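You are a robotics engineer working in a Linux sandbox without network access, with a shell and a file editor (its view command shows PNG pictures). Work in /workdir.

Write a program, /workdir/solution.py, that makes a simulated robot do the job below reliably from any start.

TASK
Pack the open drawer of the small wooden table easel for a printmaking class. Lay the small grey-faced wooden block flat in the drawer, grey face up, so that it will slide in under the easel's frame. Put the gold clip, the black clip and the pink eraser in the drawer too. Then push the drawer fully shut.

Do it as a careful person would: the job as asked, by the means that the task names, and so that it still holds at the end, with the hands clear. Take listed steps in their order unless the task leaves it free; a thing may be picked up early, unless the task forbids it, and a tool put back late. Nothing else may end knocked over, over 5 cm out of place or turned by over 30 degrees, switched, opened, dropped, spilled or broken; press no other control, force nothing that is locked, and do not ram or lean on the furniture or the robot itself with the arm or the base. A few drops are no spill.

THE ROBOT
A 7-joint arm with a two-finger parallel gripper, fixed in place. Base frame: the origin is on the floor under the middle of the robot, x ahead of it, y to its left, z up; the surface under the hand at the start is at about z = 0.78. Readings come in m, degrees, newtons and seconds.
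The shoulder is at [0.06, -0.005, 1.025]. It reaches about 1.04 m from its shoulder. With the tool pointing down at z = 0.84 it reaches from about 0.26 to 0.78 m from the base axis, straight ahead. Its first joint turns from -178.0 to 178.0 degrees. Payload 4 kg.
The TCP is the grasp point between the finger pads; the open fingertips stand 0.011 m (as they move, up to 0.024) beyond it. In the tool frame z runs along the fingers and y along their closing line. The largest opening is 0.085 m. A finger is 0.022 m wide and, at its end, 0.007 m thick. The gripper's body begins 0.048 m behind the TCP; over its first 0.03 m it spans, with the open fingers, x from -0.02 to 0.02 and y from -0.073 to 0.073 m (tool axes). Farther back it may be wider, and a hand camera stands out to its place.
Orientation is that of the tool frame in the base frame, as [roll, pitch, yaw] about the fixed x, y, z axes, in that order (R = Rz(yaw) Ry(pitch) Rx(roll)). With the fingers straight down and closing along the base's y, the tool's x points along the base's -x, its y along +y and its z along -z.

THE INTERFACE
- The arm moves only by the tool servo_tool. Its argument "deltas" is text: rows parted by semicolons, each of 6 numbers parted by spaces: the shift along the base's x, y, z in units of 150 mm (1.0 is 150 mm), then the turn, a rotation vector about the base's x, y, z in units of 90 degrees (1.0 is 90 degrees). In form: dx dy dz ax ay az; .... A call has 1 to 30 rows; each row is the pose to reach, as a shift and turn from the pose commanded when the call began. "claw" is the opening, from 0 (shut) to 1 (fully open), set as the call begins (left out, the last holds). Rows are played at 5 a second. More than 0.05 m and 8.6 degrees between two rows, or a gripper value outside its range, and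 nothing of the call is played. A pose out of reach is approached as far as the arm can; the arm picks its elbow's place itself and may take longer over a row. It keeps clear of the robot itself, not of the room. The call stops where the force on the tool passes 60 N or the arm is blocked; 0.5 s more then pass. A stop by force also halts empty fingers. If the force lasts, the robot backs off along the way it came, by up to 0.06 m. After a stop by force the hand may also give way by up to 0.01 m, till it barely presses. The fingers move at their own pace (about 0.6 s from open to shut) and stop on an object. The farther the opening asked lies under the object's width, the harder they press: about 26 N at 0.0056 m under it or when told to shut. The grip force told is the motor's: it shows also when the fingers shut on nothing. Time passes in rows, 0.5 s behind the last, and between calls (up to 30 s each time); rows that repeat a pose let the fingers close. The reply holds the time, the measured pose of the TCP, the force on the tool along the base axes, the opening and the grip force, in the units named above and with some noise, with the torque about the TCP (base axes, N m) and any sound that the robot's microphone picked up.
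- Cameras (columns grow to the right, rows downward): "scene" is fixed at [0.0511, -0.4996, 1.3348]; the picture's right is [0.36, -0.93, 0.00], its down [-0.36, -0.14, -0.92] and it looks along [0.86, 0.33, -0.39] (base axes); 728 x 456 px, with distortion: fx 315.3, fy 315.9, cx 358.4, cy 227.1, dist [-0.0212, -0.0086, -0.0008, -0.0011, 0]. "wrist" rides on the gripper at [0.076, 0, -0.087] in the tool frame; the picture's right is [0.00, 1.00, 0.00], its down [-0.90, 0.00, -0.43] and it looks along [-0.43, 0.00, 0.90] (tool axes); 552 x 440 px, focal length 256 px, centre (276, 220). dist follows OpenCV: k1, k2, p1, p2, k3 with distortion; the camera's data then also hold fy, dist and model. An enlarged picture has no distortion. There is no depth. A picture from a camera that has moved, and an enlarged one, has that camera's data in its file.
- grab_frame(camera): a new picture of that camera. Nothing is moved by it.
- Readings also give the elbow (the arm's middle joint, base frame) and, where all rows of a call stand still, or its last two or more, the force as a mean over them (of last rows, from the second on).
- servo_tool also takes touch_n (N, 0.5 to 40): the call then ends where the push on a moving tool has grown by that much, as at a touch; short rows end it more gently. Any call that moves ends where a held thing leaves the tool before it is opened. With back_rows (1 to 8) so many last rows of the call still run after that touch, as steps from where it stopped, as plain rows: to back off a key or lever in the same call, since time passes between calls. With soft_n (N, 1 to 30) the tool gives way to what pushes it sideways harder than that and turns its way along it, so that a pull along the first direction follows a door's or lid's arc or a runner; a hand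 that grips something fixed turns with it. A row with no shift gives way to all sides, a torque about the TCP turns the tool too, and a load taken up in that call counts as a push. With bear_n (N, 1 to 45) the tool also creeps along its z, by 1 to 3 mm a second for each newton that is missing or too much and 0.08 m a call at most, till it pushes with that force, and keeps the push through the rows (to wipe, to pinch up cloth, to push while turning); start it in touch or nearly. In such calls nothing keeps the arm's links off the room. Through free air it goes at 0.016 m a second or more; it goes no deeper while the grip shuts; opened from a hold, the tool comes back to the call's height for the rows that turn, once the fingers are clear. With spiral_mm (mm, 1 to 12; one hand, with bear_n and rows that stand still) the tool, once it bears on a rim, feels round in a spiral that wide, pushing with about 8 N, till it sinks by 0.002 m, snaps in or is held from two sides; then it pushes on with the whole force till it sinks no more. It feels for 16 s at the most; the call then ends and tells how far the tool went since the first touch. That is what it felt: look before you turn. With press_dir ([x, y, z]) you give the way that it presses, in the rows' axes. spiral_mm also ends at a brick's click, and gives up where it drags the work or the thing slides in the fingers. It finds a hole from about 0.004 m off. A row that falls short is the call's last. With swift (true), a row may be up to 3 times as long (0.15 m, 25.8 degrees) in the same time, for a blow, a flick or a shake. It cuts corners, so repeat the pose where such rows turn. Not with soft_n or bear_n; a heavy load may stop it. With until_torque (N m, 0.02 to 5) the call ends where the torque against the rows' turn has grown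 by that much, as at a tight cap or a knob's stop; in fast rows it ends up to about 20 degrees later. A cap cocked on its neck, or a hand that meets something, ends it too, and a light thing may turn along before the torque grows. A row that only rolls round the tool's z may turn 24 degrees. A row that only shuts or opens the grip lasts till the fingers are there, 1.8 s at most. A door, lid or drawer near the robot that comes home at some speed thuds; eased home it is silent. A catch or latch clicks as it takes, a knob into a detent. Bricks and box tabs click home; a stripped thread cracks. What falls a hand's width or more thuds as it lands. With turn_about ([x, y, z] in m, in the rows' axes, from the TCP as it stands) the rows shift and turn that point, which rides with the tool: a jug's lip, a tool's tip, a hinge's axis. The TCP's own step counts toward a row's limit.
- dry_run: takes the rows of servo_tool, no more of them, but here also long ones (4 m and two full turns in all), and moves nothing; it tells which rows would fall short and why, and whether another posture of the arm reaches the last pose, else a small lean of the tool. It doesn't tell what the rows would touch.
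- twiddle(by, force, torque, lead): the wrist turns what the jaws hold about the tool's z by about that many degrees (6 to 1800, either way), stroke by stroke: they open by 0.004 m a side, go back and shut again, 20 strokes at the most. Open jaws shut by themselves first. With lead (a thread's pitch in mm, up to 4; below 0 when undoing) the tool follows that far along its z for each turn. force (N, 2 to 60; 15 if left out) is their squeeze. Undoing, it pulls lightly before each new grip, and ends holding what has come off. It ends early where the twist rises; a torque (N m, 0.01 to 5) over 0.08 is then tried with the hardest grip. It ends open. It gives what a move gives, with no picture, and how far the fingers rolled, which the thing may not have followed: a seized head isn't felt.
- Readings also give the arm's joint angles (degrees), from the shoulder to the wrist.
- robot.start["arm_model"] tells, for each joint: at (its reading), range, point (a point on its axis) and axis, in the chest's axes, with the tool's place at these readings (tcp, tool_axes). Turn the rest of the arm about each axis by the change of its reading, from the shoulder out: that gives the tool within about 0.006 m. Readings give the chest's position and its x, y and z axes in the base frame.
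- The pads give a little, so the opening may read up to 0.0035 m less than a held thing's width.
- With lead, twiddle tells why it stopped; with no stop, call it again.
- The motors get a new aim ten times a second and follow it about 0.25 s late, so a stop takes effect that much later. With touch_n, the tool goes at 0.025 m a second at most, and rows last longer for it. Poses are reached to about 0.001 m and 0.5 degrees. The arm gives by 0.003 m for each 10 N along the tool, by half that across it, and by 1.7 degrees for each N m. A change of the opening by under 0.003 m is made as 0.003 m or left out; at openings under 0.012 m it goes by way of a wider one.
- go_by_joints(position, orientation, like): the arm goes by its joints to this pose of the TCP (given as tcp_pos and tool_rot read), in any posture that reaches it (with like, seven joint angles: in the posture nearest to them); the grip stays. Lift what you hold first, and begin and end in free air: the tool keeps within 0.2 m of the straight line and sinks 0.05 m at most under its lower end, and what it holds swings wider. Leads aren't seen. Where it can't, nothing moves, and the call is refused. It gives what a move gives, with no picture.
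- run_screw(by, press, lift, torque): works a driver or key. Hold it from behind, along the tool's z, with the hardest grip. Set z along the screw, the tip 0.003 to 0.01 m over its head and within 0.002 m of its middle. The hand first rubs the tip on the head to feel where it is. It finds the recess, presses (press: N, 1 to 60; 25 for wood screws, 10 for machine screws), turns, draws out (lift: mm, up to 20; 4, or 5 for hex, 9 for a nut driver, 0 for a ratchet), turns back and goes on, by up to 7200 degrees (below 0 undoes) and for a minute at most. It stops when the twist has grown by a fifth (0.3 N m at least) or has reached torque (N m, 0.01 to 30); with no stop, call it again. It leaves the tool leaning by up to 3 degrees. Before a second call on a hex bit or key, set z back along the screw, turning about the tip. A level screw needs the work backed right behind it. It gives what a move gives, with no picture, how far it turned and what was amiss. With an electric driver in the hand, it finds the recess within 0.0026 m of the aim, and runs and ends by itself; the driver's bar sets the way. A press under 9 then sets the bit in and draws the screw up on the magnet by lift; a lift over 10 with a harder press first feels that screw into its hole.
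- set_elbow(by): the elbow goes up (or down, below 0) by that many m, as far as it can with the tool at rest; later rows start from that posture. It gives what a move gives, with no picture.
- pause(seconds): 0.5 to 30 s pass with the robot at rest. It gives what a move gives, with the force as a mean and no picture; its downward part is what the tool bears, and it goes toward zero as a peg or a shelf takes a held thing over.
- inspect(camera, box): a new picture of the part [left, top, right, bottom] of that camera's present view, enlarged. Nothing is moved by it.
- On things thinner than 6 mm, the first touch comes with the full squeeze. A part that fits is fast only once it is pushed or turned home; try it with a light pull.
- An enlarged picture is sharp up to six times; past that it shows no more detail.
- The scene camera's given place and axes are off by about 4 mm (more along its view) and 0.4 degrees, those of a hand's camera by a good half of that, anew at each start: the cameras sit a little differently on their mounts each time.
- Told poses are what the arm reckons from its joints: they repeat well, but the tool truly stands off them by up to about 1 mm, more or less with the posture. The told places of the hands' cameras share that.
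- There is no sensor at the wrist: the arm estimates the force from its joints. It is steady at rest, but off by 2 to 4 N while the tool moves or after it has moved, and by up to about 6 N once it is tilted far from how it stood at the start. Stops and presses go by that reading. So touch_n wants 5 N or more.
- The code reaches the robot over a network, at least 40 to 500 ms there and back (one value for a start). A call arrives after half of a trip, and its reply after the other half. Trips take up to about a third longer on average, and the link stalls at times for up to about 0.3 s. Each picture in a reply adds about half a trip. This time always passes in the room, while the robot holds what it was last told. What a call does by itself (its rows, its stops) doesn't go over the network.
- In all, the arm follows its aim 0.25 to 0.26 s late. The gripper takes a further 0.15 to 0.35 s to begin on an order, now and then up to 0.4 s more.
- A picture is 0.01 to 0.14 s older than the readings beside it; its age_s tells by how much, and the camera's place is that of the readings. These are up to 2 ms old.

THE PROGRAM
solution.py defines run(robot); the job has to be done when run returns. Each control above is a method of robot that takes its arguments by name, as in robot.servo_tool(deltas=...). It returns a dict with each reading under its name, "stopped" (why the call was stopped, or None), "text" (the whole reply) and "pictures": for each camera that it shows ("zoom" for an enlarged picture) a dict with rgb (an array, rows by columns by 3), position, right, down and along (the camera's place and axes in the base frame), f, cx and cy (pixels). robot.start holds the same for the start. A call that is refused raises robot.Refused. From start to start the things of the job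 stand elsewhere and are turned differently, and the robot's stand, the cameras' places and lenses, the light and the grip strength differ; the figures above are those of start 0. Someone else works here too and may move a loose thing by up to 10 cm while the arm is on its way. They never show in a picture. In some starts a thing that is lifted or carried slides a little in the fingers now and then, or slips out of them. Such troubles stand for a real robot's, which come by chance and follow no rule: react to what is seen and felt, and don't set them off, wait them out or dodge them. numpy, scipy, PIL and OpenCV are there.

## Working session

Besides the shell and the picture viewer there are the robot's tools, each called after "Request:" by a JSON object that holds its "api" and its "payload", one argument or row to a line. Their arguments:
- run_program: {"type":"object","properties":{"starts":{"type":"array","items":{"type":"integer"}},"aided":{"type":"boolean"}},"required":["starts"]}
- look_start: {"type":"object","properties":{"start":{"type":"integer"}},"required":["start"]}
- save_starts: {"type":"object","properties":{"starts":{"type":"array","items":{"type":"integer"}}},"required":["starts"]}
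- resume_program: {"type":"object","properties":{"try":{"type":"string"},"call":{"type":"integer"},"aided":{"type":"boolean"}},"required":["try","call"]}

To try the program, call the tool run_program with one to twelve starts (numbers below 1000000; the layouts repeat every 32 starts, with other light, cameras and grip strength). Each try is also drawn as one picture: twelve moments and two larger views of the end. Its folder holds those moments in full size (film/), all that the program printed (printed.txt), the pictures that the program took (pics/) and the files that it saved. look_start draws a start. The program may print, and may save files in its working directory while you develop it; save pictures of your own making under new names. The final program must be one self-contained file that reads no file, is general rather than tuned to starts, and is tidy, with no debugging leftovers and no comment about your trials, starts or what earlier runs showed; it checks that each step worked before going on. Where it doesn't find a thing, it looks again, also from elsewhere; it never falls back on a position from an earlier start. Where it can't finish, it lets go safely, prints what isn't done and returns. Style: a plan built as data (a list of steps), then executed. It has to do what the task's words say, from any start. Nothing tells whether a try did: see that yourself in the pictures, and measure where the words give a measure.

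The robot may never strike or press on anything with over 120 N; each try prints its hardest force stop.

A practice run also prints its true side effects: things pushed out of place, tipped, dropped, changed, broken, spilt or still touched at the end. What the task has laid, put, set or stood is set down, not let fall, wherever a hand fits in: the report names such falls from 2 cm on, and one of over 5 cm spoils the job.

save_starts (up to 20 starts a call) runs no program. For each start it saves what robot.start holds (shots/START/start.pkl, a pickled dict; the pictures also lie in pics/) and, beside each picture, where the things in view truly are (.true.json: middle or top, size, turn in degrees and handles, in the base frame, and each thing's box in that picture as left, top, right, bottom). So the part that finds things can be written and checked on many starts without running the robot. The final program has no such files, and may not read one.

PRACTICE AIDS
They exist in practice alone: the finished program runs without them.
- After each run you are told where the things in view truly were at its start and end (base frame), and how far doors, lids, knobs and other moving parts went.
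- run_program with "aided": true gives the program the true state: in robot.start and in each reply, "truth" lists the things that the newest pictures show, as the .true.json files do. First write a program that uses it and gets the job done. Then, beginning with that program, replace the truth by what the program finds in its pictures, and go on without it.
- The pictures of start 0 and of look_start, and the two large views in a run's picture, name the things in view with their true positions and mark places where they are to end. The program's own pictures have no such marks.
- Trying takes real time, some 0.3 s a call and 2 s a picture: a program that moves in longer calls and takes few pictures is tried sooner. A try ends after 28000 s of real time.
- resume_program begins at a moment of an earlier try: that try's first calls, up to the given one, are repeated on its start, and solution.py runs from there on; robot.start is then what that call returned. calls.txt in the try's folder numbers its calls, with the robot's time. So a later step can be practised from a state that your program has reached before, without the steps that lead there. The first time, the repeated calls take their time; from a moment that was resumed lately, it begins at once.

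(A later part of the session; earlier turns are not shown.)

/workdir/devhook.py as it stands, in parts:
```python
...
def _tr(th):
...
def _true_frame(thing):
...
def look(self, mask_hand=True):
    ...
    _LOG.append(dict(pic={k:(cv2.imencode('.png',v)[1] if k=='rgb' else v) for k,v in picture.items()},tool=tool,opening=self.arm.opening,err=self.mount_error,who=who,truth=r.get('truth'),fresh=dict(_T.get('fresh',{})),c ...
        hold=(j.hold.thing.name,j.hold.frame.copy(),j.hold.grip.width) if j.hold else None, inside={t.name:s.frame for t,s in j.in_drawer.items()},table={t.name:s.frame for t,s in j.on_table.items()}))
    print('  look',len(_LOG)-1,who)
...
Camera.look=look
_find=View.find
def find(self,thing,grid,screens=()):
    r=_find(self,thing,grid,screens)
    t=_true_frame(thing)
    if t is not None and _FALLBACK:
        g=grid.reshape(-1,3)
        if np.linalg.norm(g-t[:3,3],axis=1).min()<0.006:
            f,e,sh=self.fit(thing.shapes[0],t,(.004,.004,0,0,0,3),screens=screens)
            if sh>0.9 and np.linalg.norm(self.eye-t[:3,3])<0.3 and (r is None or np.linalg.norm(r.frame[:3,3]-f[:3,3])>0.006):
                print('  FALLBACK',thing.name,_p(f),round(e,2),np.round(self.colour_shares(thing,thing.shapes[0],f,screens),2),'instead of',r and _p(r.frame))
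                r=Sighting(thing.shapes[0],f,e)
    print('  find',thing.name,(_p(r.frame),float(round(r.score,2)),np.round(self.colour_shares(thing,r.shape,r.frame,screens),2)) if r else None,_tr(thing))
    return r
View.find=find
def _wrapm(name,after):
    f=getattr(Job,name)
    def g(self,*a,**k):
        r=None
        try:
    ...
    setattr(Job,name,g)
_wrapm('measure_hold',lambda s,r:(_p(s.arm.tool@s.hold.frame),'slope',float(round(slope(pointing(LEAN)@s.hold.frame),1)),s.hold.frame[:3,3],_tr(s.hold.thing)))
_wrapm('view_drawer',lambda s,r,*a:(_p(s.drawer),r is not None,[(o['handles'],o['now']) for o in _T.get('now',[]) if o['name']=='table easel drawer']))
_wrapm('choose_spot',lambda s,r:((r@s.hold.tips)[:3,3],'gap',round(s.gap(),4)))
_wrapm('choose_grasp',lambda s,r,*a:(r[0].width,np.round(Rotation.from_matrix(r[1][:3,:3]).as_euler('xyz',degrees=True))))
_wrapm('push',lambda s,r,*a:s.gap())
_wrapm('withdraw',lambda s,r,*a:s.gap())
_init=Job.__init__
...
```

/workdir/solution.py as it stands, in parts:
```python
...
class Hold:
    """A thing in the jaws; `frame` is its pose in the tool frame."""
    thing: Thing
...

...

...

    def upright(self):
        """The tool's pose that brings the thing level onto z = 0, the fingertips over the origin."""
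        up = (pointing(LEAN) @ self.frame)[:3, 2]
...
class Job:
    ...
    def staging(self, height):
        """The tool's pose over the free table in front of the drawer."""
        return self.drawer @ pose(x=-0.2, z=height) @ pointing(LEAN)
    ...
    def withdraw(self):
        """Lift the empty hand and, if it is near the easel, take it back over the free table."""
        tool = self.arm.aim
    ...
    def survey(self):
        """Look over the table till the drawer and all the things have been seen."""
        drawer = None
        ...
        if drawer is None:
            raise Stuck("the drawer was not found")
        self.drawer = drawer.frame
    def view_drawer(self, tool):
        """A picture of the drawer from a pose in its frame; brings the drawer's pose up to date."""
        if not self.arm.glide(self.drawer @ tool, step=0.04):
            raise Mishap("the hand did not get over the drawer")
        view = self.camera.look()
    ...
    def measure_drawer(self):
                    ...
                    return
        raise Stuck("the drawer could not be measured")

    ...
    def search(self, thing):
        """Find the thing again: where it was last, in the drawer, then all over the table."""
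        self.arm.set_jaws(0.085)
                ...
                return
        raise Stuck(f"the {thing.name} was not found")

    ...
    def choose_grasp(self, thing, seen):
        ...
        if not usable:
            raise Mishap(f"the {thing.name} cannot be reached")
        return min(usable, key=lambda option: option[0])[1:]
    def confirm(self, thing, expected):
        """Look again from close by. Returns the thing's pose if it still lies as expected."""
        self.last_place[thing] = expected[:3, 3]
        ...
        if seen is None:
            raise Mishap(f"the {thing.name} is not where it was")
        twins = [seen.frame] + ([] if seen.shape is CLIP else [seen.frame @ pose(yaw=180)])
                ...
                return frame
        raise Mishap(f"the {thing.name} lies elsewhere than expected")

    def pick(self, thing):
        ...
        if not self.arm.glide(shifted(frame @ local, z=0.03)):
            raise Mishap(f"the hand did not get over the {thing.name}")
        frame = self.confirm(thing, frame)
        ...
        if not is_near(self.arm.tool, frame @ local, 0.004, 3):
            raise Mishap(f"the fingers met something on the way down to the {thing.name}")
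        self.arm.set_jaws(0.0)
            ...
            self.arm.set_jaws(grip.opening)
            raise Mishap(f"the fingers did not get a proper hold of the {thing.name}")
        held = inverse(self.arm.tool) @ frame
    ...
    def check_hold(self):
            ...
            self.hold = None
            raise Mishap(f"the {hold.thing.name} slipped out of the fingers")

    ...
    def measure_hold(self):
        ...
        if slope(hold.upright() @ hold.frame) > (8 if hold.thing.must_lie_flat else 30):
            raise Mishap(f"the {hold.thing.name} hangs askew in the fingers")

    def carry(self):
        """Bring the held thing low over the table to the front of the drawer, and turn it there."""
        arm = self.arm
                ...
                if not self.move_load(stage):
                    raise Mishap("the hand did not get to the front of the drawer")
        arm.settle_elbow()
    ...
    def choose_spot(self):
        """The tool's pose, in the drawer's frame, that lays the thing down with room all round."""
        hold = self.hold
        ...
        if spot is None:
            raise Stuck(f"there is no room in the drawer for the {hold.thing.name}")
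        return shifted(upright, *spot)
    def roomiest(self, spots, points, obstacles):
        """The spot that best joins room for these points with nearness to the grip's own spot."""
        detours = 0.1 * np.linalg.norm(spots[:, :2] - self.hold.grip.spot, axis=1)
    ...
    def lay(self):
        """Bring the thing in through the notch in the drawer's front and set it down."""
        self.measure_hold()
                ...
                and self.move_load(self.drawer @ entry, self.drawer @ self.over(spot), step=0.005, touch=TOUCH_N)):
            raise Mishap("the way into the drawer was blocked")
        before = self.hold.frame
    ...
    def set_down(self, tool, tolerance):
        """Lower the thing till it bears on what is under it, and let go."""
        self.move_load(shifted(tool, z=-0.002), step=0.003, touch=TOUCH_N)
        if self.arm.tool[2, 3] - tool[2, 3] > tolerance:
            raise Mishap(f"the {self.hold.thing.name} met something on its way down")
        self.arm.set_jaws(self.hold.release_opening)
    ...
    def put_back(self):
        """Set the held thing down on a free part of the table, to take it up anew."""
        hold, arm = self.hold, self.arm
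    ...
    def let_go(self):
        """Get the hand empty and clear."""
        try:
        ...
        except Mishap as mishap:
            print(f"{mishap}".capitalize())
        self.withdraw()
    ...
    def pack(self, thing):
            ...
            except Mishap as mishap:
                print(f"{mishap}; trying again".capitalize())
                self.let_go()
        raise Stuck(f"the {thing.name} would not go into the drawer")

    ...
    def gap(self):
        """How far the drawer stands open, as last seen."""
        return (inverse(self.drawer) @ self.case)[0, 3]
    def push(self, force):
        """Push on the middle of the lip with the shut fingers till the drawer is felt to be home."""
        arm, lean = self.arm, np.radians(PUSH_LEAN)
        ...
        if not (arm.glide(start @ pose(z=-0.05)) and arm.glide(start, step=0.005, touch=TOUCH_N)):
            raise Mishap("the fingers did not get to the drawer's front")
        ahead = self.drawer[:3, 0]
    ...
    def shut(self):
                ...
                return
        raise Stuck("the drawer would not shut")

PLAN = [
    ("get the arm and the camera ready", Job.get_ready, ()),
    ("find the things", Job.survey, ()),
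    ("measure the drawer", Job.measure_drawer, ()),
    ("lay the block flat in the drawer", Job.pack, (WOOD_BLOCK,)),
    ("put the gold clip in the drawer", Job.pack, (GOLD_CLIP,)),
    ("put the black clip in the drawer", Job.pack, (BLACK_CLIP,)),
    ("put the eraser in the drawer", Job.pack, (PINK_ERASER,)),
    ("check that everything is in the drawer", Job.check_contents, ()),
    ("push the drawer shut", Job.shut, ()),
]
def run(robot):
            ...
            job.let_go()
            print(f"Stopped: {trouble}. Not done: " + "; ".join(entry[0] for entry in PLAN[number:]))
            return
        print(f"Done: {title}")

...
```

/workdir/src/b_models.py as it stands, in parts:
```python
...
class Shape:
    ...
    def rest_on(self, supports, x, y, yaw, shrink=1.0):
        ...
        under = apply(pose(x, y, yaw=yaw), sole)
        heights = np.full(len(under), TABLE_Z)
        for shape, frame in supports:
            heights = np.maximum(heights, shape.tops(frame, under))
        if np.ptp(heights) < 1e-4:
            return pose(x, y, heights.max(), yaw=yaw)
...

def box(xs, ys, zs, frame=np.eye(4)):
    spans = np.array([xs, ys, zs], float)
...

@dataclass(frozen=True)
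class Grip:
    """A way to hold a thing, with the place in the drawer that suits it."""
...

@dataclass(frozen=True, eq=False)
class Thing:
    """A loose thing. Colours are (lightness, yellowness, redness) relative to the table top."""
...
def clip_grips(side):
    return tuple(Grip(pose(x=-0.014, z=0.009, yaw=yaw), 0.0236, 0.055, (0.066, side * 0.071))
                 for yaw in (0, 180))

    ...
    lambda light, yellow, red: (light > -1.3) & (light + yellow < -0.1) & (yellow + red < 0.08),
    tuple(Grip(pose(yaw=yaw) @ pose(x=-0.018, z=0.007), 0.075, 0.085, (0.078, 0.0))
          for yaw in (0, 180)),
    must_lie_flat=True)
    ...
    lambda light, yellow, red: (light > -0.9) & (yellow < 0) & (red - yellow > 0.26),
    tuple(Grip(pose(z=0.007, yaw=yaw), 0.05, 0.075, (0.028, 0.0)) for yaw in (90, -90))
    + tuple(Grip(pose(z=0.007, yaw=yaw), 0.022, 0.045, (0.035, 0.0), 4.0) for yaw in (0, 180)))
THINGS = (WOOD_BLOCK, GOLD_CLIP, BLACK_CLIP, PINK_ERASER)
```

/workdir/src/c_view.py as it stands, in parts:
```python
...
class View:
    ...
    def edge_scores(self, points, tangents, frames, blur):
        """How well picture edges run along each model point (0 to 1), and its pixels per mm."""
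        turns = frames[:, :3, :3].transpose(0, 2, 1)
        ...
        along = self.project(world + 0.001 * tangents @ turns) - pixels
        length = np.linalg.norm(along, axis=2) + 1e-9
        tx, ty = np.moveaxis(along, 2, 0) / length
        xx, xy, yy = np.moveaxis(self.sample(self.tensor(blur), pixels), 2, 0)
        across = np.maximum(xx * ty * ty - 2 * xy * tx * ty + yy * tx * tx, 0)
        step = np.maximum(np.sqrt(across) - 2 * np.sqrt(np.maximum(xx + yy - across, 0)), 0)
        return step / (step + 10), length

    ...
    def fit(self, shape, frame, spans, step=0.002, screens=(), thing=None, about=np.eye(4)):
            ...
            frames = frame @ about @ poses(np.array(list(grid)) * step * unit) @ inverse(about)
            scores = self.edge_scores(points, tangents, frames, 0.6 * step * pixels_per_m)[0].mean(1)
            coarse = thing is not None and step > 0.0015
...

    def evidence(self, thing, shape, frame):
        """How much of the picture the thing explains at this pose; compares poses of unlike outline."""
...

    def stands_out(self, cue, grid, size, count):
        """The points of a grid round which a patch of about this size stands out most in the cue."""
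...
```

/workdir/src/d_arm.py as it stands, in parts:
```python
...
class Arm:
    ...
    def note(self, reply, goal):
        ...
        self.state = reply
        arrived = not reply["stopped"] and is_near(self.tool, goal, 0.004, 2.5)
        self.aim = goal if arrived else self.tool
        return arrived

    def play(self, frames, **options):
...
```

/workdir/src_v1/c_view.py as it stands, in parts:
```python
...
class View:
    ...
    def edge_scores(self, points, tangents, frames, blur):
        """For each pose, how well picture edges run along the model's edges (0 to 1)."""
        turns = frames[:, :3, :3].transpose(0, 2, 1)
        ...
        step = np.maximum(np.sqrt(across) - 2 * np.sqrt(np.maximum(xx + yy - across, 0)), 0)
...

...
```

View /workdir/v/s.png

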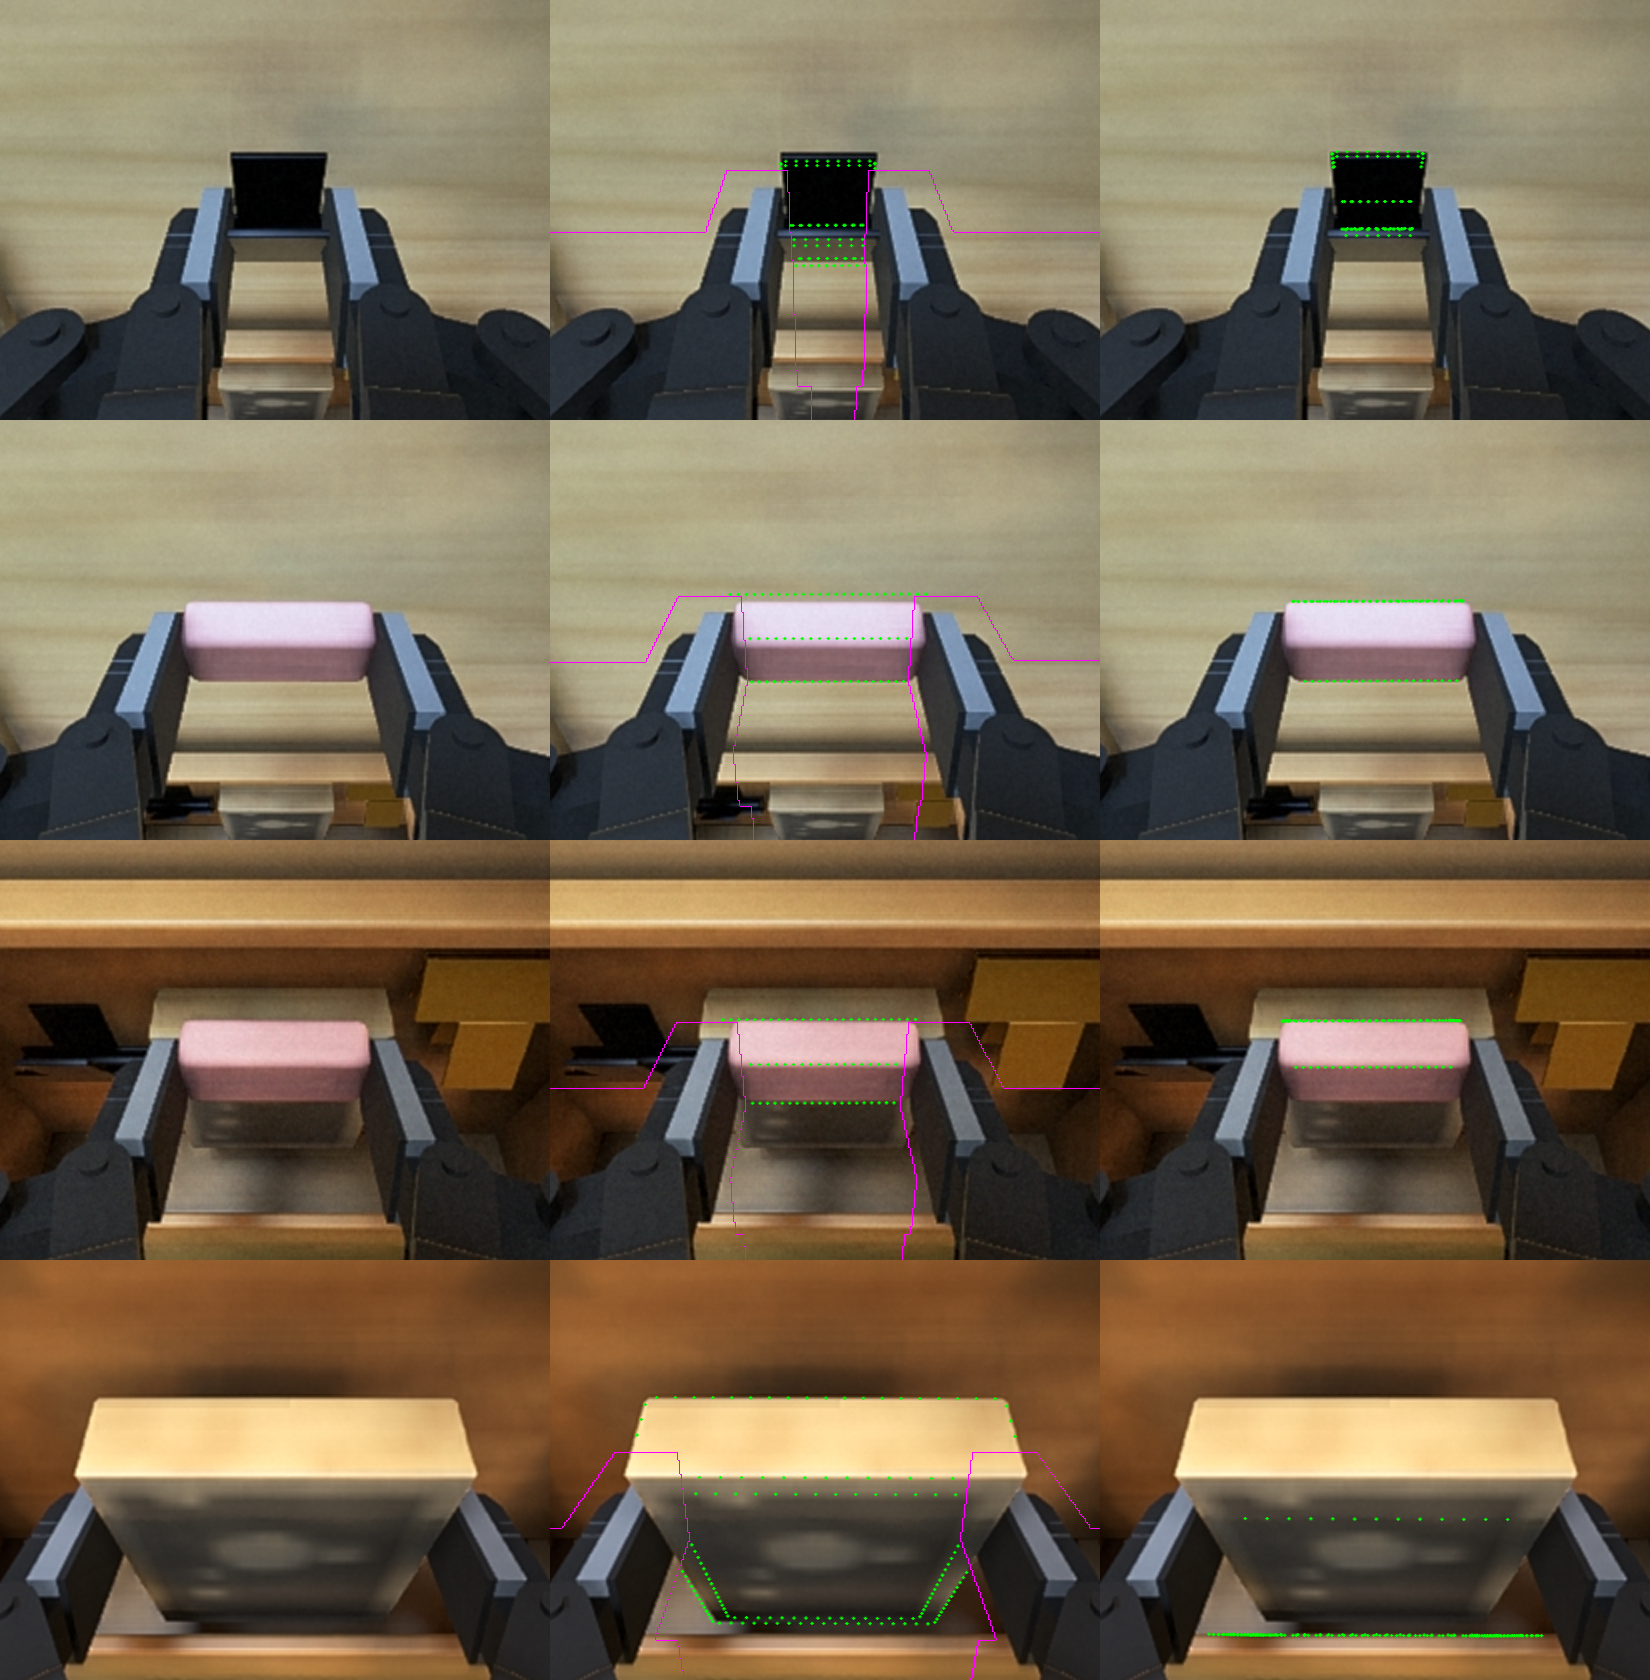

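```bash
cd /workdir && python3 - <<'E'
s=open('src/c_view.py').read()
a=s.index("    def evidence");b=s.index("    def stands_out")
s=s[:a]+s[b:]
s=s.replace('''        """How well picture edges run along each model point (0 to 1), and its pixels per mm."""''','''        """For each pose, how well picture edges run along the model's edges (0 to 1)."""''')
s=s.replace('''        length = np.linalg.norm(along, axis=2) + 1e-9
        tx, ty = np.moveaxis(along, 2, 0) / length
''','''        tx, ty = np.moveaxis(along, 2, 0) / (np.linalg.norm(along, axis=2) + 1e-9)
''').replace("return step / (step + 10), length","return (step / (step + 10)).mean(1)").replace("pixels_per_m)[0].mean(1)","pixels_per_m)")
open('src/c_view.py','w').write(s)
s=open('src/d_arm.py').read()
s=s.replace('''        arrived = not reply["stopped"] and is_near(self.tool, goal, 0.004, 2.5)
        self.aim = goal if arrived else self.tool
        return arrived
''','''        self.aim = self.tool if reply["stopped"] else goal
        return not reply["stopped"] and is_near(self.tool, goal, 0.006, 3)
''')
open('src/d_arm.py','w').write(s)
s=open('src/b_models.py').read()
s=s.replace('''        heights = np.full(len(under), TABLE_Z)
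        for shape, frame in supports:
            heights = np.maximum(heights, shape.tops(frame, under))
''','''        heights = ground_under(under, supports)
''').replace('''def box(xs''','''def ground_under(points, supports):
    """The height of the table, or of the supports on it, at each point."""
    heights = np.full(len(points), TABLE_Z)
    for shape, frame in supports:
        heights = np.maximum(heights, shape.tops(frame, points))
    return heights


def clearance(points, obstacles):
    """The least distance from the obstacles for each set of points (last axes: point, xyz)."""
    return np.min([shape.distance(apply(inverse(frame), points)).min(-1)
                   for shape, frame in obstacles], axis=0)


def box(xs''')
s=s.replace("@dataclass(frozen=True)\nclass Grip","@dataclass(frozen=True, eq=False)\nclass Grip")
s=s.replace('''    return tuple(Grip(pose(x=-0.014, z=0.009, yaw=yaw), 0.0236, 0.055, (0.066, side * 0.071))
                 for yaw in (0, 180))''','''    return tuple(Grip(pose(x=-0.014, z=0.009, yaw=yaw), 0.0236, opening, (0.066, side * 0.071), cost)
                 for yaw in (0, 180) for opening, cost in ((0.055, 0), (0.036, 1.5)))''')
s=s.replace('''    tuple(Grip(pose(yaw=yaw) @ pose(x=-0.018, z=0.007), 0.075, 0.085, (0.078, 0.0))
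          for yaw in (0, 180)),''','''    tuple(Grip(pose(yaw=yaw) @ pose(x=x, z=0.007), 0.075, 0.085, (0.096 + x, 0.0), cost)
          for yaw in (0, 180) for x, cost in ((-0.018, 0), (-0.032, 3))),''')
s=s.replace('''    tuple(Grip(pose(z=0.007, yaw=yaw), 0.05, 0.075, (0.028, 0.0)) for yaw in (90, -90))
''','''    tuple(Grip(pose(z=0.007, yaw=yaw), 0.05, opening, (0.028, 0.0), cost)
          for yaw in (90, -90) for opening, cost in ((0.075, 0), (0.061, 1.5)))
''')
open('src/b_models.py','w').write(s)
E
cat > src/e_job.py <<'E'

# ---------------------------------------------------------------- the job

LEAN = 25.0  # the tool leans this much to reach the drawer and stay clear of the canvas ledge
PUSH_LEAN = 42.0
CARRY_H = 0.04
TOUCH_N = 8.0
TRIES = 12
SURVEY_POSES = [pose(x, y, z) @ pointing(lean) for x, y, z, lean in (
    (0.48, 0.0, 1.08, 10), (0.44, 0.42, 1.10, 5), (0.44, -0.3, 1.10, 5),
    (0.52, 0.15, 1.00, 0), (0.52, -0.35, 1.00, 5), (0.36, -0.15, 1.02, -12),
    (0.36, 0.3, 1.02, -12), (0.38, 0.55, 1.00, 5), (0.54, 0.45, 1.00, 10))]
DRAWER_VIEWS = [pose(0.02, 0, 0.17) @ pointing(15), pose(-0.03, 0.03, 0.13) @ pointing(28),
                pose(0.03, -0.04, 0.2) @ pointing(12)]
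TABLE_GRID = ground_grid((0.2, 0.8), (-0.7, 0.9), TABLE_Z + 0.012, 0.004)
DRAWER_GRID = ground_grid((-0.09, INNER_BACK), (-0.13, 0.13), 0.025, 0.003)


@dataclass
class Hold:
    """A thing in the jaws; `frame` is its pose in the tool frame."""
    thing: Thing
    shape: Shape
    grip: Grip
    frame: np.ndarray

    @property
    def tips(self):
        return pose(z=tip_reach(self.grip.width))

    @property
    def release_opening(self):
        return min(self.grip.width + 0.006, 0.085)

    def points(self, tool):
        return apply(tool @ self.frame, self.shape.points)

    def upright(self):
        """The tool's pose that brings the thing level onto z = 0, the fingertips over the origin."""
        up = (pointing(LEAN) @ self.frame)[:3, 2]
        lean = LEAN + np.clip(np.degrees(np.arctan2(up[0], up[2])), -10, 10)
        tool = pointing(lean) @ inverse(self.tips)
        return shifted(tool, z=-min(self.points(tool)[:, 2].min(), -0.011 * np.sin(np.radians(lean))))


class Job:
    def __init__(self, robot):
        self.arm = Arm(robot)
        self.camera = Camera(self.arm)
        self.drawer = self.case = self.hold = None
        self.known = {}  # the latest sighting of each thing that is not in the hand
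        self.last_place = {}
        self.failed_grips = []

    # ----- places

    def local(self, frame):
        return inverse(self.drawer) @ frame

    def staging(self, height):
        """The tool's pose over the free table in front of the drawer."""
        return self.drawer @ pose(x=-0.2, z=height) @ pointing(LEAN)

    def by_drawer(self, point, margin):
        x, y, _ = apply(inverse(self.drawer), point)
        return x > -margin and abs(y) < INNER_HALF + margin

    def others(self, thing):
        return [(seen.shape, seen.frame) for other, seen in self.known.items() if other is not thing]

    def supports(self, thing):
        return [(DRAWER, self.drawer), (DRAWER_FLOOR, self.drawer)] + self.others(thing)

    def screens(self, thing):
        return [(DRAWER, self.drawer), (CASE, self.case)] + self.others(thing)

    def extent(self, thing):
        """The thing's lowest and highest x, y, z in the drawer's frame."""
        return self.known[thing].shape.bounds(self.local(self.known[thing].frame))

    def is_inside(self, thing):
        low, high = self.extent(thing)
        return low[0] > 0.004 and max(-low[1], high[1]) < INNER_HALF + 0.004 and high[2] < ROOF_H - 0.003

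    def lies_well(self, thing):
        """Whether it lies flat on the drawer's floor; the block must leave room in front of it."""
        low, _ = self.extent(thing)
        return (self.is_inside(thing) and slope(self.known[thing].frame) < 2 and low[2] < FLOOR_H + 0.003
                and (thing is not WOOD_BLOCK or low[0] > 0.036))

    def approach(self, tool):
        """Bring the empty hand to a pose; near the easel it comes straight in from the front."""
        if self.by_drawer(tool[:3, 3], 0.1):
            self.arm.swing(shifted(tool, *(self.drawer[:3, 0] * (-0.16 - self.local(tool)[0, 3]))))
            if not self.arm.glide(tool, step=0.03):
                raise Mishap("the hand did not get over the drawer")
        else:
            self.arm.swing(tool)

    def withdraw(self):
        """Lift the empty hand and, if it is near the easel, take it back over the free table."""
        arm = self.arm
        if arm.aim[2, 3] < TABLE_Z + 0.09:
            arm.glide(self.hover(arm.aim, TABLE_Z + 0.1 - arm.aim[2, 3]))
        if self.drawer is not None and self.by_drawer(arm.aim[:3, 3], 0.15):
            x, _, z = self.local(arm.aim)[:3, 3]
            arm.glide(shifted(arm.aim, *self.drawer[:3, :3] @ [-0.2 - x, 0, max(0.0, 0.14 - z)]), step=0.04)

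    def hover(self, tool, height):
        """A pose over the given one, drawn in a little where that keeps it within reach."""
        x, y, _ = tool[:3, 3] - self.arm.pivots[0]
        inward = 0.25 * height * np.clip((np.hypot(x, y) - 0.5) / 0.2, 0, 1) / np.hypot(x, y)
        if self.drawer is not None and self.by_drawer(tool[:3, 3], 0.03):
            inward = 0.0
        return shifted(tool, -x * inward, -y * inward, height)

    # ----- looking

    def get_ready(self):
        self.arm.set_jaws(0.085)
        self.arm.swing(SURVEY_POSES[0])
        self.camera.calibrate()

    def survey(self):
        """Look over the table till the drawer and all the things have been seen."""
        drawer = None
        for tool in SURVEY_POSES:
            self.arm.swing(tool)
            view = self.camera.look()
            drawer = drawer or view.find_drawer()
            for thing in THINGS:
                seen = best_of([self.known.get(thing), view.find(thing, TABLE_GRID)])
                if seen:
                    self.known[thing] = seen
            if drawer and len(self.known) == len(THINGS):
                break
        if drawer is None:
            raise Stuck("the drawer was not found")
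        self.drawer = drawer.frame

    def view_drawer(self, tool):
        """A picture of the drawer from a pose in its frame; brings the drawer's pose up to date."""
        if not self.arm.glide(self.drawer @ tool, step=0.04):
            raise Mishap("the hand did not get over the drawer")
        view = self.camera.look()
        seen = view.match_drawer(self.drawer, (0.03, 0.012, 0, 0, 0, 2), 0.002)
        if seen is None:
            return None
        self.drawer = seen.frame
        return view

    def measure_drawer(self):
        self.arm.swing(self.staging(0.2))
        for tool in DRAWER_VIEWS:
            view = self.view_drawer(pose(x=-0.03) @ tool)
            if view:
                case, score, _ = view.fit(CASE, self.drawer @ pose(x=0.1), (0.03, 0, 0, 0, 0, 0),
                                          screens=[(DRAWER, self.drawer)])
                if score > 0.15:
                    self.case = case
                    self.withdraw()
                    return
        raise Stuck("the drawer could not be measured")

    def spot(self, view, thing, grid):
        """Look for the thing where it is thought to be, then over the grid; note what is seen."""
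        screens, before = self.screens(thing), self.known.get(thing)
        seen = before and view.match(thing, before.shape, before.frame, (0.004, 0.004, 0, 0, 0, 4), screens)
        if not seen or seen.score < 0.25:
            seen = best_of([seen, view.find(thing, grid, screens, self.supports(thing))])
        if seen:
            self.known[thing] = seen
        return seen

    def spot_near(self, thing, place, radius):
        grid = ground_grid(*(place[:2, None] + [-radius, radius]), TABLE_Z + 0.015, 0.003)
        return self.spot(self.camera.look(), thing, grid)

    def look_in_drawer(self, things):
        """Look for these things in and just in front of the drawer; return those not seen."""
        missing = list(things)
        for tool in DRAWER_VIEWS:
            view = self.view_drawer(tool)
            if view:
                missing = [thing for thing in missing if not self.spot(view, thing, apply(self.drawer, DRAWER_GRID))]
            if not missing:
                break
        self.withdraw()
        return missing

    def look_on_table(self, thing):
        """Look all over the table for the thing; tell whether it was seen."""
        self.arm.set_jaws(0.085)
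        for tool in [self.drawer @ pose(x=-0.1, z=0.18) @ pointing(5)] + SURVEY_POSES:
            self.arm.swing(tool)
            if self.spot(self.camera.look(), thing, TABLE_GRID):
                return True
        return False

    def search(self, thing):
        """Find the thing again: where it was last, in the drawer, then all over the table."""
        self.arm.set_jaws(0.085)
        place = self.last_place.get(thing)
        if place is not None and not self.by_drawer(place, 0.05):
            x, y, _ = place - self.arm.pivots[0]
            bearing = pose(*self.arm.pivots[0][:2], yaw=np.degrees(np.arctan2(y, x)))
            reach = np.clip(np.hypot(x, y) - 0.02, 0.33, 0.6)
            self.arm.swing(bearing @ pose(x=reach, z=TABLE_Z + 0.22) @ pointing(0))
            if self.spot_near(thing, place, 0.2):
                return
        self.arm.swing(self.staging(0.16))
        if self.look_in_drawer([thing]) and not self.look_on_table(thing):
            raise Stuck(f"the {thing.name} was not found")

    def verify(self, things):
        """See that the things are in the drawer. One that is seen nowhere lies hidden where it was put."""
        for thing in self.look_in_drawer(things):
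            if not self.look_on_table(thing):
                print(f"The {thing.name} is out of sight; it was set down in the drawer")

    # ----- picking up

    def grasp_pose(self, thing, grip, lean, roll):
        """The tool's pose for this grip, or None if the hand has no room there."""
        tips = self.known[thing].frame @ grip.frame
        across = tips[:3, 1]
        tips[:3, :3] = pose(roll=np.degrees(np.arcsin(across[2])),
                            yaw=np.degrees(np.arctan2(-across[0], across[1])))[:3, :3]
        tool = tips @ pointing(lean, roll) @ pose(z=-tip_reach(grip.width))
        hand = apply(tool, np.vstack([hand_body(opening).points for opening in (grip.opening, grip.width)]))
        supports = self.supports(thing) + [(CASE, self.case)]
        rise = max((ground_under(hand + [x, y, 0], supports) + 0.002 - hand[:, 2]).max()
                   for x, y in product((-0.002, 0.002), repeat=2))
        rise = max(rise, 0.0)
        if rise > 0.008 or min(clearance(hand + [0, 0, rise + z], [(KEEP_OUT, self.case)])
                               for z in (0, 0.03, 0.06, 0.1)) < 0.003:
            return None
        return shifted(tool, z=rise)

    def choose_grasp(self, thing):
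        """The grip and the tool's pose in the thing's frame that are best within reach, or None."""
        options = [(grip.cost + 2 * self.failed_grips.count(grip) + (abs(lean - LEAN) + abs(roll)) / 5,
                    grip, lean, roll)
                   for grip, lean, roll in product(thing.grips, (LEAN, LEAN - 10, LEAN + 8),
                                                   (0, 7, -7, 14, -14, 20, -20))]
        best, best_cost = None, np.inf
        for cost, grip, lean, roll in sorted(options, key=lambda option: option[0]):
            tool = self.grasp_pose(thing, grip, lean, roll) if cost < best_cost else None
            if tool is None:
                continue
            postures = [self.arm.posture(frame) for frame in (tool, self.hover(tool, 0.1))]
            if all(joints is not None for joints in postures) and cost + abs(postures[0][6]) / 180 < best_cost:
                best, best_cost = (grip, inverse(self.known[thing].frame) @ tool), cost + abs(postures[0][6]) / 180
        return best

    def confirm(self, thing, expected):
        """Look again from close by. Returns the thing's pose if it still lies as expected."""
        self.last_place[thing] = expected[:3, 3]
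        seen = self.spot_near(thing, expected[:3, 3], 0.14)
        if not seen:
            del self.known[thing]
            raise Mishap(f"the {thing.name} is not where it was")
        for turn in range(0, 360, seen.shape.period):
            if is_near(seen.frame @ pose(yaw=turn), expected, 0.012, 10):
                return seen.frame @ pose(yaw=turn)
        raise Mishap(f"the {thing.name} lies elsewhere than expected")

    def pick(self, thing, grip, local):
        arm, frame = self.arm, self.known[thing].frame
        arm.set_jaws(grip.opening)
        self.approach(self.hover(frame @ local, 0.1))
        frame = self.confirm(thing, frame)
        self.failed_grips.append(grip)
        if not arm.glide(shifted(frame @ local, z=0.045)):
            raise Mishap(f"the hand did not get over the {thing.name}")
        frame = self.confirm(thing, frame)
        shape = self.known.pop(thing).shape
        arm.glide(shifted(frame @ local, z=0.04), frame @ local, step=0.005, touch=TOUCH_N)
        if not is_near(arm.tool, frame @ local, 0.004, 3):
            raise Mishap(f"the fingers met something on the way down to the {thing.name}")
        arm.set_jaws(0.0)
        if not -0.006 < arm.opening - grip.width < 0.005:
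            arm.set_jaws(grip.opening)
            raise Mishap(f"the fingers did not get a proper hold of the {thing.name}")
        self.failed_grips.pop()
        # The jaws centre and square up what they shut on.
        held = inverse(arm.tool) @ frame @ grip.frame
        held[:3, :3] = Rotation.align_vectors([[0, np.sign(held[1, 1]), 0]], [held[:3, 1]])[0].as_matrix() @ held[:3, :3]
        held[1, 3] = 0.0
        self.hold = Hold(thing, shape, grip, held @ inverse(grip.frame))
        self.measure_hold()

    # ----- carrying and laying down

    def check_hold(self):
        hold = self.hold
        self.last_place[hold.thing] = (self.arm.tool @ hold.frame)[:3, 3]
        if self.arm.opening < hold.grip.width - 0.008:
            self.hold = None
            raise Mishap(f"the {hold.thing.name} slipped out of the fingers")

    def move_load(self, *goals, **options):
        arrived = self.arm.glide(*goals, **options)
        if not arrived:
            self.arm.play([self.arm.aim] * 4)
        self.check_hold()
        return arrived

    def measure_hold(self):
        self.camera.look()

    def passing_height(self):
        """The height at which a load passes over the lip and over what is in the drawer."""
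        tops = [self.extent(thing)[1][2] for thing in self.known if self.is_inside(thing)]
        return max([LIP_H + 0.002] + tops) + 0.008

    def lift(self):
        """Bring the held thing to carrying height; from the drawer it leaves through the notch."""
        tool = self.local(self.arm.aim)
        load = self.hold.points(tool)
        over = load[(load[:, 0] > 0) & (np.abs(load[:, 1]) < INNER_HALF)]
        if len(over):
            raised = shifted(tool, z=max(self.passing_height() - over[:, 2].min(), 0.0))
            centred = shifted(raised, y=np.clip(tool[1, 3], -0.01, 0.01) - tool[1, 3])
            way_out = (raised, centred, shifted(centred, x=-0.03 - load[:, 0].max()))
            if not self.move_load(*(self.drawer @ frame for frame in way_out), step=0.005, touch=2 * TOUCH_N):
                raise Mishap("the way out of the drawer was blocked")
        rise = TABLE_Z + CARRY_H - self.hold.points(self.arm.aim)[:, 2].min()
        self.move_load(self.hover(self.arm.aim, rise), step=0.01)

    def route(self):
        """Places (x, y) by which the load gets to the front of the drawer, clear of the other things."""
        x, y, _ = self.local(self.arm.aim)[:3, 3]
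        first = np.array([min(x, -0.19), y])
        others = np.array([self.local(frame)[:2, 3] for _, frame in self.others(None)] + [[1, 0]])

        def cost(places):
            path = np.vstack([np.linspace(start, end, 10) for start, end in zip(places, places[1:])])
            crowding = np.maximum(0.1 - np.linalg.norm(path[:, None] - others, axis=2).min(1), 0)
            return np.linalg.norm(np.diff(places, axis=0), axis=1).sum() + 4 * crowding.max() + 6 * crowding[-1]

        routes = []
        for side, bend in product((0, 0.06, -0.06, 0.12, -0.12), (0, 0.05, -0.05, 0.1, -0.1)):
            last = np.array([-0.19, side])
            middle = (first + last) / 2 + [bend, 0]
            if bend == 0 or (middle[0] < -0.18 and self.drawer[0, 3] + middle[0] > 0.38):
                routes.append([first, middle, last, np.array([-0.1, 0])])
        best = min(routes, key=lambda places: cost(places[:3]) + np.linalg.norm(places[3] - places[2]))
        return [apply(self.drawer, [*place, 0])[:2] for place in best[:3]]

    def carry(self):
        """Bring the held thing low over the table to the front of the drawer, and turn it there."""
        arm = self.arm
        self.lift()
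        start, stages = arm.aim, []
        for x, y in self.route():
            stages.append(pose(yaw=arm.azimuth(pose(x, y)) - arm.azimuth(start)) @ start)
            stages[-1][:2, 3] = x, y
        if not self.move_load(*stages, step=0.03):
            arm.settle_elbow()
            self.move_load(stages[-1], step=0.03)
        goal = self.drawer @ pose(z=CARRY_H) @ self.hold.upright()
        goal[:2, 3] = stages[-1][:2, 3]
        # Turn the way round that keeps the last joint within its range.
        unwind = arm.side * 40 - arm.joints[6]
        turn = unwind + wrap(heading(goal) - heading(arm.aim) - unwind)
        halfway = pose(yaw=turn / 2) @ arm.aim
        halfway[:3, 3] = goal[:3, 3]
        for stage in (halfway, goal):
            if not self.move_load(stage):
                arm.settle_elbow()
                if not self.move_load(stage):
                    raise Mishap("the hand did not get to the front of the drawer")
        arm.settle_elbow()
        self.check_hold()

    def choose_spot(self):
        """The tool's pose, in the drawer's frame, that lays the thing down with room all round."""
        hold = self.hold
        upright = hold.upright()
        load = hold.points(upright)
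        points = np.vstack([load, apply(upright, hand_body(hold.release_opening).points)])
        spots = ground_grid((0.02, 0.095), (-0.09, 0.09), FLOOR_H, 0.002).reshape(-1, 3)
        spots = spots[spots[:, 0] + load[:, 0].max() < INNER_BACK - 0.004]
        spots = spots[spots[:, 0] + load[:, 0].min() > FRONT_THICK]
        spot = self.roomiest(spots, points, self.screens(None))
        if spot is None and WOOD_BLOCK in self.known:
            spots[:, 2] = self.extent(WOOD_BLOCK)[1][2]
            over = apply(inverse(self.local(self.known[WOOD_BLOCK].frame)), spots + load.mean(0))
            on_block = (np.abs(over[:, :2]) < [0.035, 0.022]).all(1)
            spot = self.roomiest(spots[on_block], points, self.screens(WOOD_BLOCK))
        if spot is None:
            raise Stuck(f"there is no room in the drawer for the {hold.thing.name}")
        return shifted(upright, *spot)

    def roomiest(self, spots, points, obstacles):
        """The spot that best joins room for these points with nearness to the grip's own spot."""
        obstacles = obstacles + [(KEEP_OUT, self.case)]
        detours = 0.1 * np.linalg.norm(spots[:, :2] - self.hold.grip.spot, axis=1)
        best, best_merit = None, -np.inf
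        for batch in np.array_split(np.argsort(detours), len(spots) // 100 + 1):
            if len(batch) == 0 or 0.006 - detours[batch[0]] < best_merit:
                break
            placed = apply(self.drawer, spots[batch, None] + points)
            room = np.min([clearance(placed + [0, 0, z], obstacles) for z in (0, 0.02)], axis=0)
            merit = np.where(room > 0.001, np.minimum(room, 0.006) - detours[batch], -np.inf)
            if merit.max() > best_merit:
                best, best_merit = spots[batch[merit.argmax()]], merit.max()
        return best

    def lay(self):
        """Bring the thing in through the notch in the drawer's front and set it down."""
        hold = self.hold
        self.measure_hold()
        if slope(hold.upright() @ hold.frame) > 5:
            raise Mishap(f"the {hold.thing.name} hangs askew in the fingers")
        spot = self.choose_spot()
        over = shifted(spot, z=self.passing_height() - hold.points(spot)[:, 2].min())
        entry = shifted(over, y=np.clip(over[1, 3], -0.01, 0.01) - over[1, 3])
        gate = shifted(entry, x=-0.025 - hold.points(entry)[:, 0].max())
        if not (self.move_load(self.drawer @ gate)
                and self.move_load(self.drawer @ entry, self.drawer @ over, step=0.005, touch=TOUCH_N)):
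            raise Mishap("the way into the drawer was blocked")
        self.measure_hold()
        self.set_down(self.drawer @ spot, 0.006)
        laid = self.drawer @ spot @ hold.frame
        laid = hold.shape.rest_on(self.supports(None), *laid[:2, 3], heading(laid), 0.85)
        self.known[hold.thing] = Sighting(hold.shape, laid, 0.0)

    def set_down(self, tool, tolerance):
        """Lower the thing till it bears on what is under it, and let go."""
        self.move_load(shifted(tool, z=-0.001), step=0.003, touch=TOUCH_N)
        if self.arm.tool[2, 3] - tool[2, 3] > tolerance:
            raise Mishap(f"the {self.hold.thing.name} met something on its way down")
        self.arm.set_jaws(self.hold.release_opening)
        self.hold = None
        self.arm.glide(shifted(self.arm.aim, z=0.03), step=0.01)

    def put_back(self):
        """Set the held thing down on a free part of the table, to take it up anew."""
        hold = self.hold
        self.lift()
        level = pose(yaw=heading(self.arm.aim) - 180) @ hold.upright()
        places = [shifted(level, *apply(self.drawer, [x, y, 0]))
                  for x, y in product((-0.17, -0.22), (0, 0.08, -0.08, 0.16))]
        place = max(places, key=lambda tool: min(0.05, clearance(hold.points(tool), self.screens(None))))
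        self.move_load(shifted(place, z=CARRY_H))
        self.set_down(place, np.inf)

    def let_go(self):
        """Get the hand empty and clear."""
        for _ in range(2):
            try:
                if self.hold:
                    self.put_back()
            except Mishap as mishap:
                print(f"{mishap}".capitalize())
        if self.hold:
            self.set_down(shifted(self.arm.aim, z=TABLE_Z - self.hold.points(self.arm.aim)[:, 2].min()), np.inf)
        self.withdraw()

    def pack(self, thing):
        """Get the thing into the drawer, from wherever it is or gets to."""
        for _ in range(TRIES):
            try:
                if thing not in self.known:
                    self.search(thing)
                grasp = None if self.lies_well(thing) else self.choose_grasp(thing)
                if grasp is None:
                    if self.is_inside(thing):
                        return
                    raise Stuck(f"the {thing.name} cannot be reached")
                self.pick(thing, *grasp)
                self.carry()
                self.lay()
                self.verify([thing])
                if self.is_inside(thing):
                    return
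            except Mishap as mishap:
                print(f"{mishap}; trying again".capitalize())
                self.let_go()
        raise Stuck(f"the {thing.name} would not go into the drawer")

    def check_contents(self):
        self.arm.swing(self.staging(0.16))
        self.verify(THINGS)
        for thing in THINGS:
            if not self.is_inside(thing):
                self.pack(thing)

    # ----- shutting

    def gap(self):
        """How far the drawer stands open, as last seen."""
        return self.local(self.case)[0, 3]

    def push(self, force):
        """Push on the middle of the lip with the shut fingers till the drawer is felt to be home."""
        arm, lean = self.arm, np.radians(PUSH_LEAN)
        tips = pose(x=-0.01 * np.cos(lean), z=LIP_H - 0.0045 - 0.01 * np.sin(lean))
        contact = tips @ pointing(PUSH_LEAN) @ pose(z=-tip_reach(0))
        start, home = self.drawer @ pose(x=-0.015) @ contact, self.drawer @ pose(x=self.gap()) @ contact
        arm.set_jaws(0.0)
        if not (arm.glide(start @ pose(z=-0.05)) and arm.glide(start, step=0.005, touch=TOUCH_N)):
            raise Mishap("the fingers did not get to the drawer's front")
        ahead = self.drawer[:3, 0]
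        if arm.glide(shifted(home, *(-0.012 * ahead)), step=0.004, touch=force):
            arm.glide(shifted(home, *(0.007 * ahead)), step=0.0007, touch=force / 2)
        short = (home - arm.tool)[:3, 3] @ ahead
        arm.glide(shifted(arm.aim, *(-0.03 * ahead)))
        arm.glide(shifted(arm.aim, *(-0.06 * ahead + [0, 0, 0.08])))
        self.drawer = self.drawer @ pose(x=self.gap() - short)

    def shut(self):
        self.arm.swing(self.staging(0.12))
        for force in (14.0, 26.0, 40.0):
            self.push(force)
            self.arm.set_jaws(0.085)
            self.arm.glide(self.case @ pose(x=-0.07, z=0.12) @ pointing(15), step=0.04)
            view = self.camera.look()
            self.drawer, score, _ = view.fit(DRAWER_FRONT, self.drawer, (0.02, 0.004, 0, 0, 0, 0))
            self.case = view.fit(CASE, self.case, (0.008, 0.004, 0, 0, 0, 0), screens=[(DRAWER, self.drawer)])[0]
            if score > 0.2 and self.gap() < 0.002:
                self.withdraw()
                return
        raise Stuck("the drawer would not shut")


PLAN = [
    ("get the arm and the camera ready", Job.get_ready, ()),
    ("find the things", Job.survey, ()),
    ("measure the drawer", Job.measure_drawer, ()),
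    ("lay the block flat in the drawer", Job.pack, (WOOD_BLOCK,)),
    ("put the gold clip in the drawer", Job.pack, (GOLD_CLIP,)),
    ("put the black clip in the drawer", Job.pack, (BLACK_CLIP,)),
    ("put the eraser in the drawer", Job.pack, (PINK_ERASER,)),
    ("check that everything is in the drawer", Job.check_contents, ()),
    ("push the drawer shut", Job.shut, ()),
]


def run(robot):
    job = Job(robot)
    for number, (title, step, arguments) in enumerate(PLAN):
        try:
            step(job, *arguments)
        except (Mishap, Stuck, robot.Refused) as trouble:
            job.let_go()
            print(f"Stopped: {trouble}. Not done: " + "; ".join(entry[0] for entry in PLAN[number:]))
            return
        print(f"Done: {title}")
E
python3 - <<'E'
s=open('/workdir/devhook.py').read()
s=s.replace("inside={t.name:s.frame for t,s in j.in_drawer.items()},table={t.name:s.frame for t,s in j.on_table.items()}","inside={},table={t.name:s.frame for t,s in j.known.items()},up=sys._getframe(2).f_code.co_name")
a=s.index("_find=View.find");b=s.index("def _wrapm")
s=s[:a]+'''_find=View.find
def find(self,thing,grid,*a):
    t0=_tm.process_time();r=_find(self,thing,grid,*a)
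    print('  find',thing.name,(_p(r.frame),float(round(r.score,2))) if r else None,_tr(thing),'%.1fs'%(_tm.process_time()-t0))
    return r
View.find=find
_spot=Job.spot
def spot(self,view,thing,grid):
    r=_spot(self,view,thing,grid);t=_true_frame(thing)
    print('  spot',thing.name,(_p(r.frame),float(round(r.score,2))) if r else None,_tr(thing))
    if t is not None and np.linalg.norm(grid.reshape(-1,3)[:,:2]-t[:2,3],axis=1).min()<0.006:
        sc=self.screens(thing);f,e,sh=view.fit(thing.shapes[0],t,(.004,.004,0,0,0,3),screens=sc)
        if sh>0.9 and np.linalg.norm(view.eye-t[:3,3])<0.3 and (r is None or np.linalg.norm(r.frame[:3,3]-f[:3,3])>0.006):
            print('  FALLBACK',len(_LOG)-1,thing.name,round(e,2),np.round(view.colour_shares(thing,thing.shapes[0],f,sc),2),'instead of',r and _p(r.frame))
            if _FALLBACK: r=self.known[thing]=Sighting(thing.shapes[0],f,e)
    return r
Job.spot=spot
'''+s[b:]
s=s.replace("""(_p(s.arm.tool@s.hold.frame),'slope',float(round(slope(pointing(LEAN)@s.hold.frame),1)),s.hold.frame[:3,3],_tr(s.hold.thing))""","(s.hold.thing.name,_holderr(s))")
s=s.replace("def _wrapm","""def _holderr(s):
    o=_T['fresh'].get(s.hold.thing.name)
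    if not o: return None
    h={'block':.0092,'eraser':.006}.get(s.hold.thing.name,.005);F=s.arm.tool@s.hold.frame
    d=pose(yaw=180-heading(s.arm.tool))[:3,:3]@(np.array(o['centre'])-apply(F,[0,0,h]))
    return 'd=%s tilt %d (%.0f)'%(np.round(d*1000).astype(int),o['tilt'],slope(F))
def _wrapm""",1)
s=s.replace("(r[0].width,np.round(","r and (r[0].width,r[0].opening,np.round(").replace("round(s.gap(),4)","float(round(s.gap(),4))").replace("_wrapm('withdraw',lambda s,r,*a:s.gap())","_wrapm('shut',lambda s,r,*a:s.gap())\nPLAN=[(a,getattr(Job,'shut') if b.__name__=='shut' else b,c) for a,b,c in PLAN]")
open('/workdir/devhook.py','w').write(s)
E
./build.sh
cat > tf.py <<'E'
# finder on logged pictures, against the truth
from lg import *
import time
TH={t.name:t for t in THINGS}
class Rb: pass
r=Rb();r.start=pickle.load(open('shots/0/start.pkl','rb'));j=Job(r)
n_ok=0;tt=0
for run in sys.argv[1:]:
    L=logof(run)
    for k,e in enumerate(L):
        if e['who'] not in('spot_on_table','spot_near','view_drawer') or e['case'] is None or not e.get('fresh'): continue
        v=viewof(e);j.drawer,j.case=e['drawer'],e['case']
        T={n:true_frame(n,o) for n,o in e['fresh'].items()};T={n:t for n,t in T.items() if t is not None}
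        for n,t in T.items():
            ins=j.by_drawer(t[:3,3],0)
            if (e['who']=='view_drawer')!=ins and n!=e['cur'] or (not ins and n!=e['cur']): continue
            j.known={TH[m]:Sighting(SH[m],f,1) for m,f in T.items() if m!=n}
            sc=j.screens(TH[n]);f,ed,sh=v.fit(SH[n],t,(.004,.004,0,0,0,3),screens=sc)
            if sh<.7: continue
            g=apply(j.drawer,DRAWER_GRID) if ins else ground_grid(*(t[:2,3,None]+[-.14,.14]),TABLE_Z+.015,.003)
            t0=time.time();s=j.spot(v,TH[n],g);tt+=time.time()-t0
            ok=s is not None and any(is_near(s.frame@pose(yaw=a),f,.004,5) for a in range(0,360,SH[n].period))
            cs=v.colour_shares(TH[n],SH[n],f,sc);n_ok+=ok
            if not ok or ed<.28 or min(cs)<.6: print('ok ' if ok else 'BAD',run,k,n,'in' if ins else '','edge %.2f'%ed,np.round(cs,2),'view %.2f'%sh,'' if ok else s and (s.frame[:3,3]-f[:3,3],round(slope(s.frame)),round(s.score,2)))
print(n_ok,'ok',tt)
E
python3 tf.py 010_start0 010_start1 010_start2
```

```text
ok  010_start0 18 black clip  edge 0.47 [0.58 1.  ] view 1.00 
ok  010_start0 23 eraser  edge 0.42 [0.57 1.  ] view 1.00 
BAD 010_start0 27 eraser in edge 0.55 [0.85 0.8 ] view 1.00 (array([-0.0067, -0.0003,  0.    ]), 0, np.float64(0.41))
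BAD 010_start2 31 eraser in edge 0.55 [0.87 0.91] view 1.00 (array([ 0.0006, -0.001 ,  0.0068]), 29, np.float64(0.4))
75 ok 76.9489016532898
```

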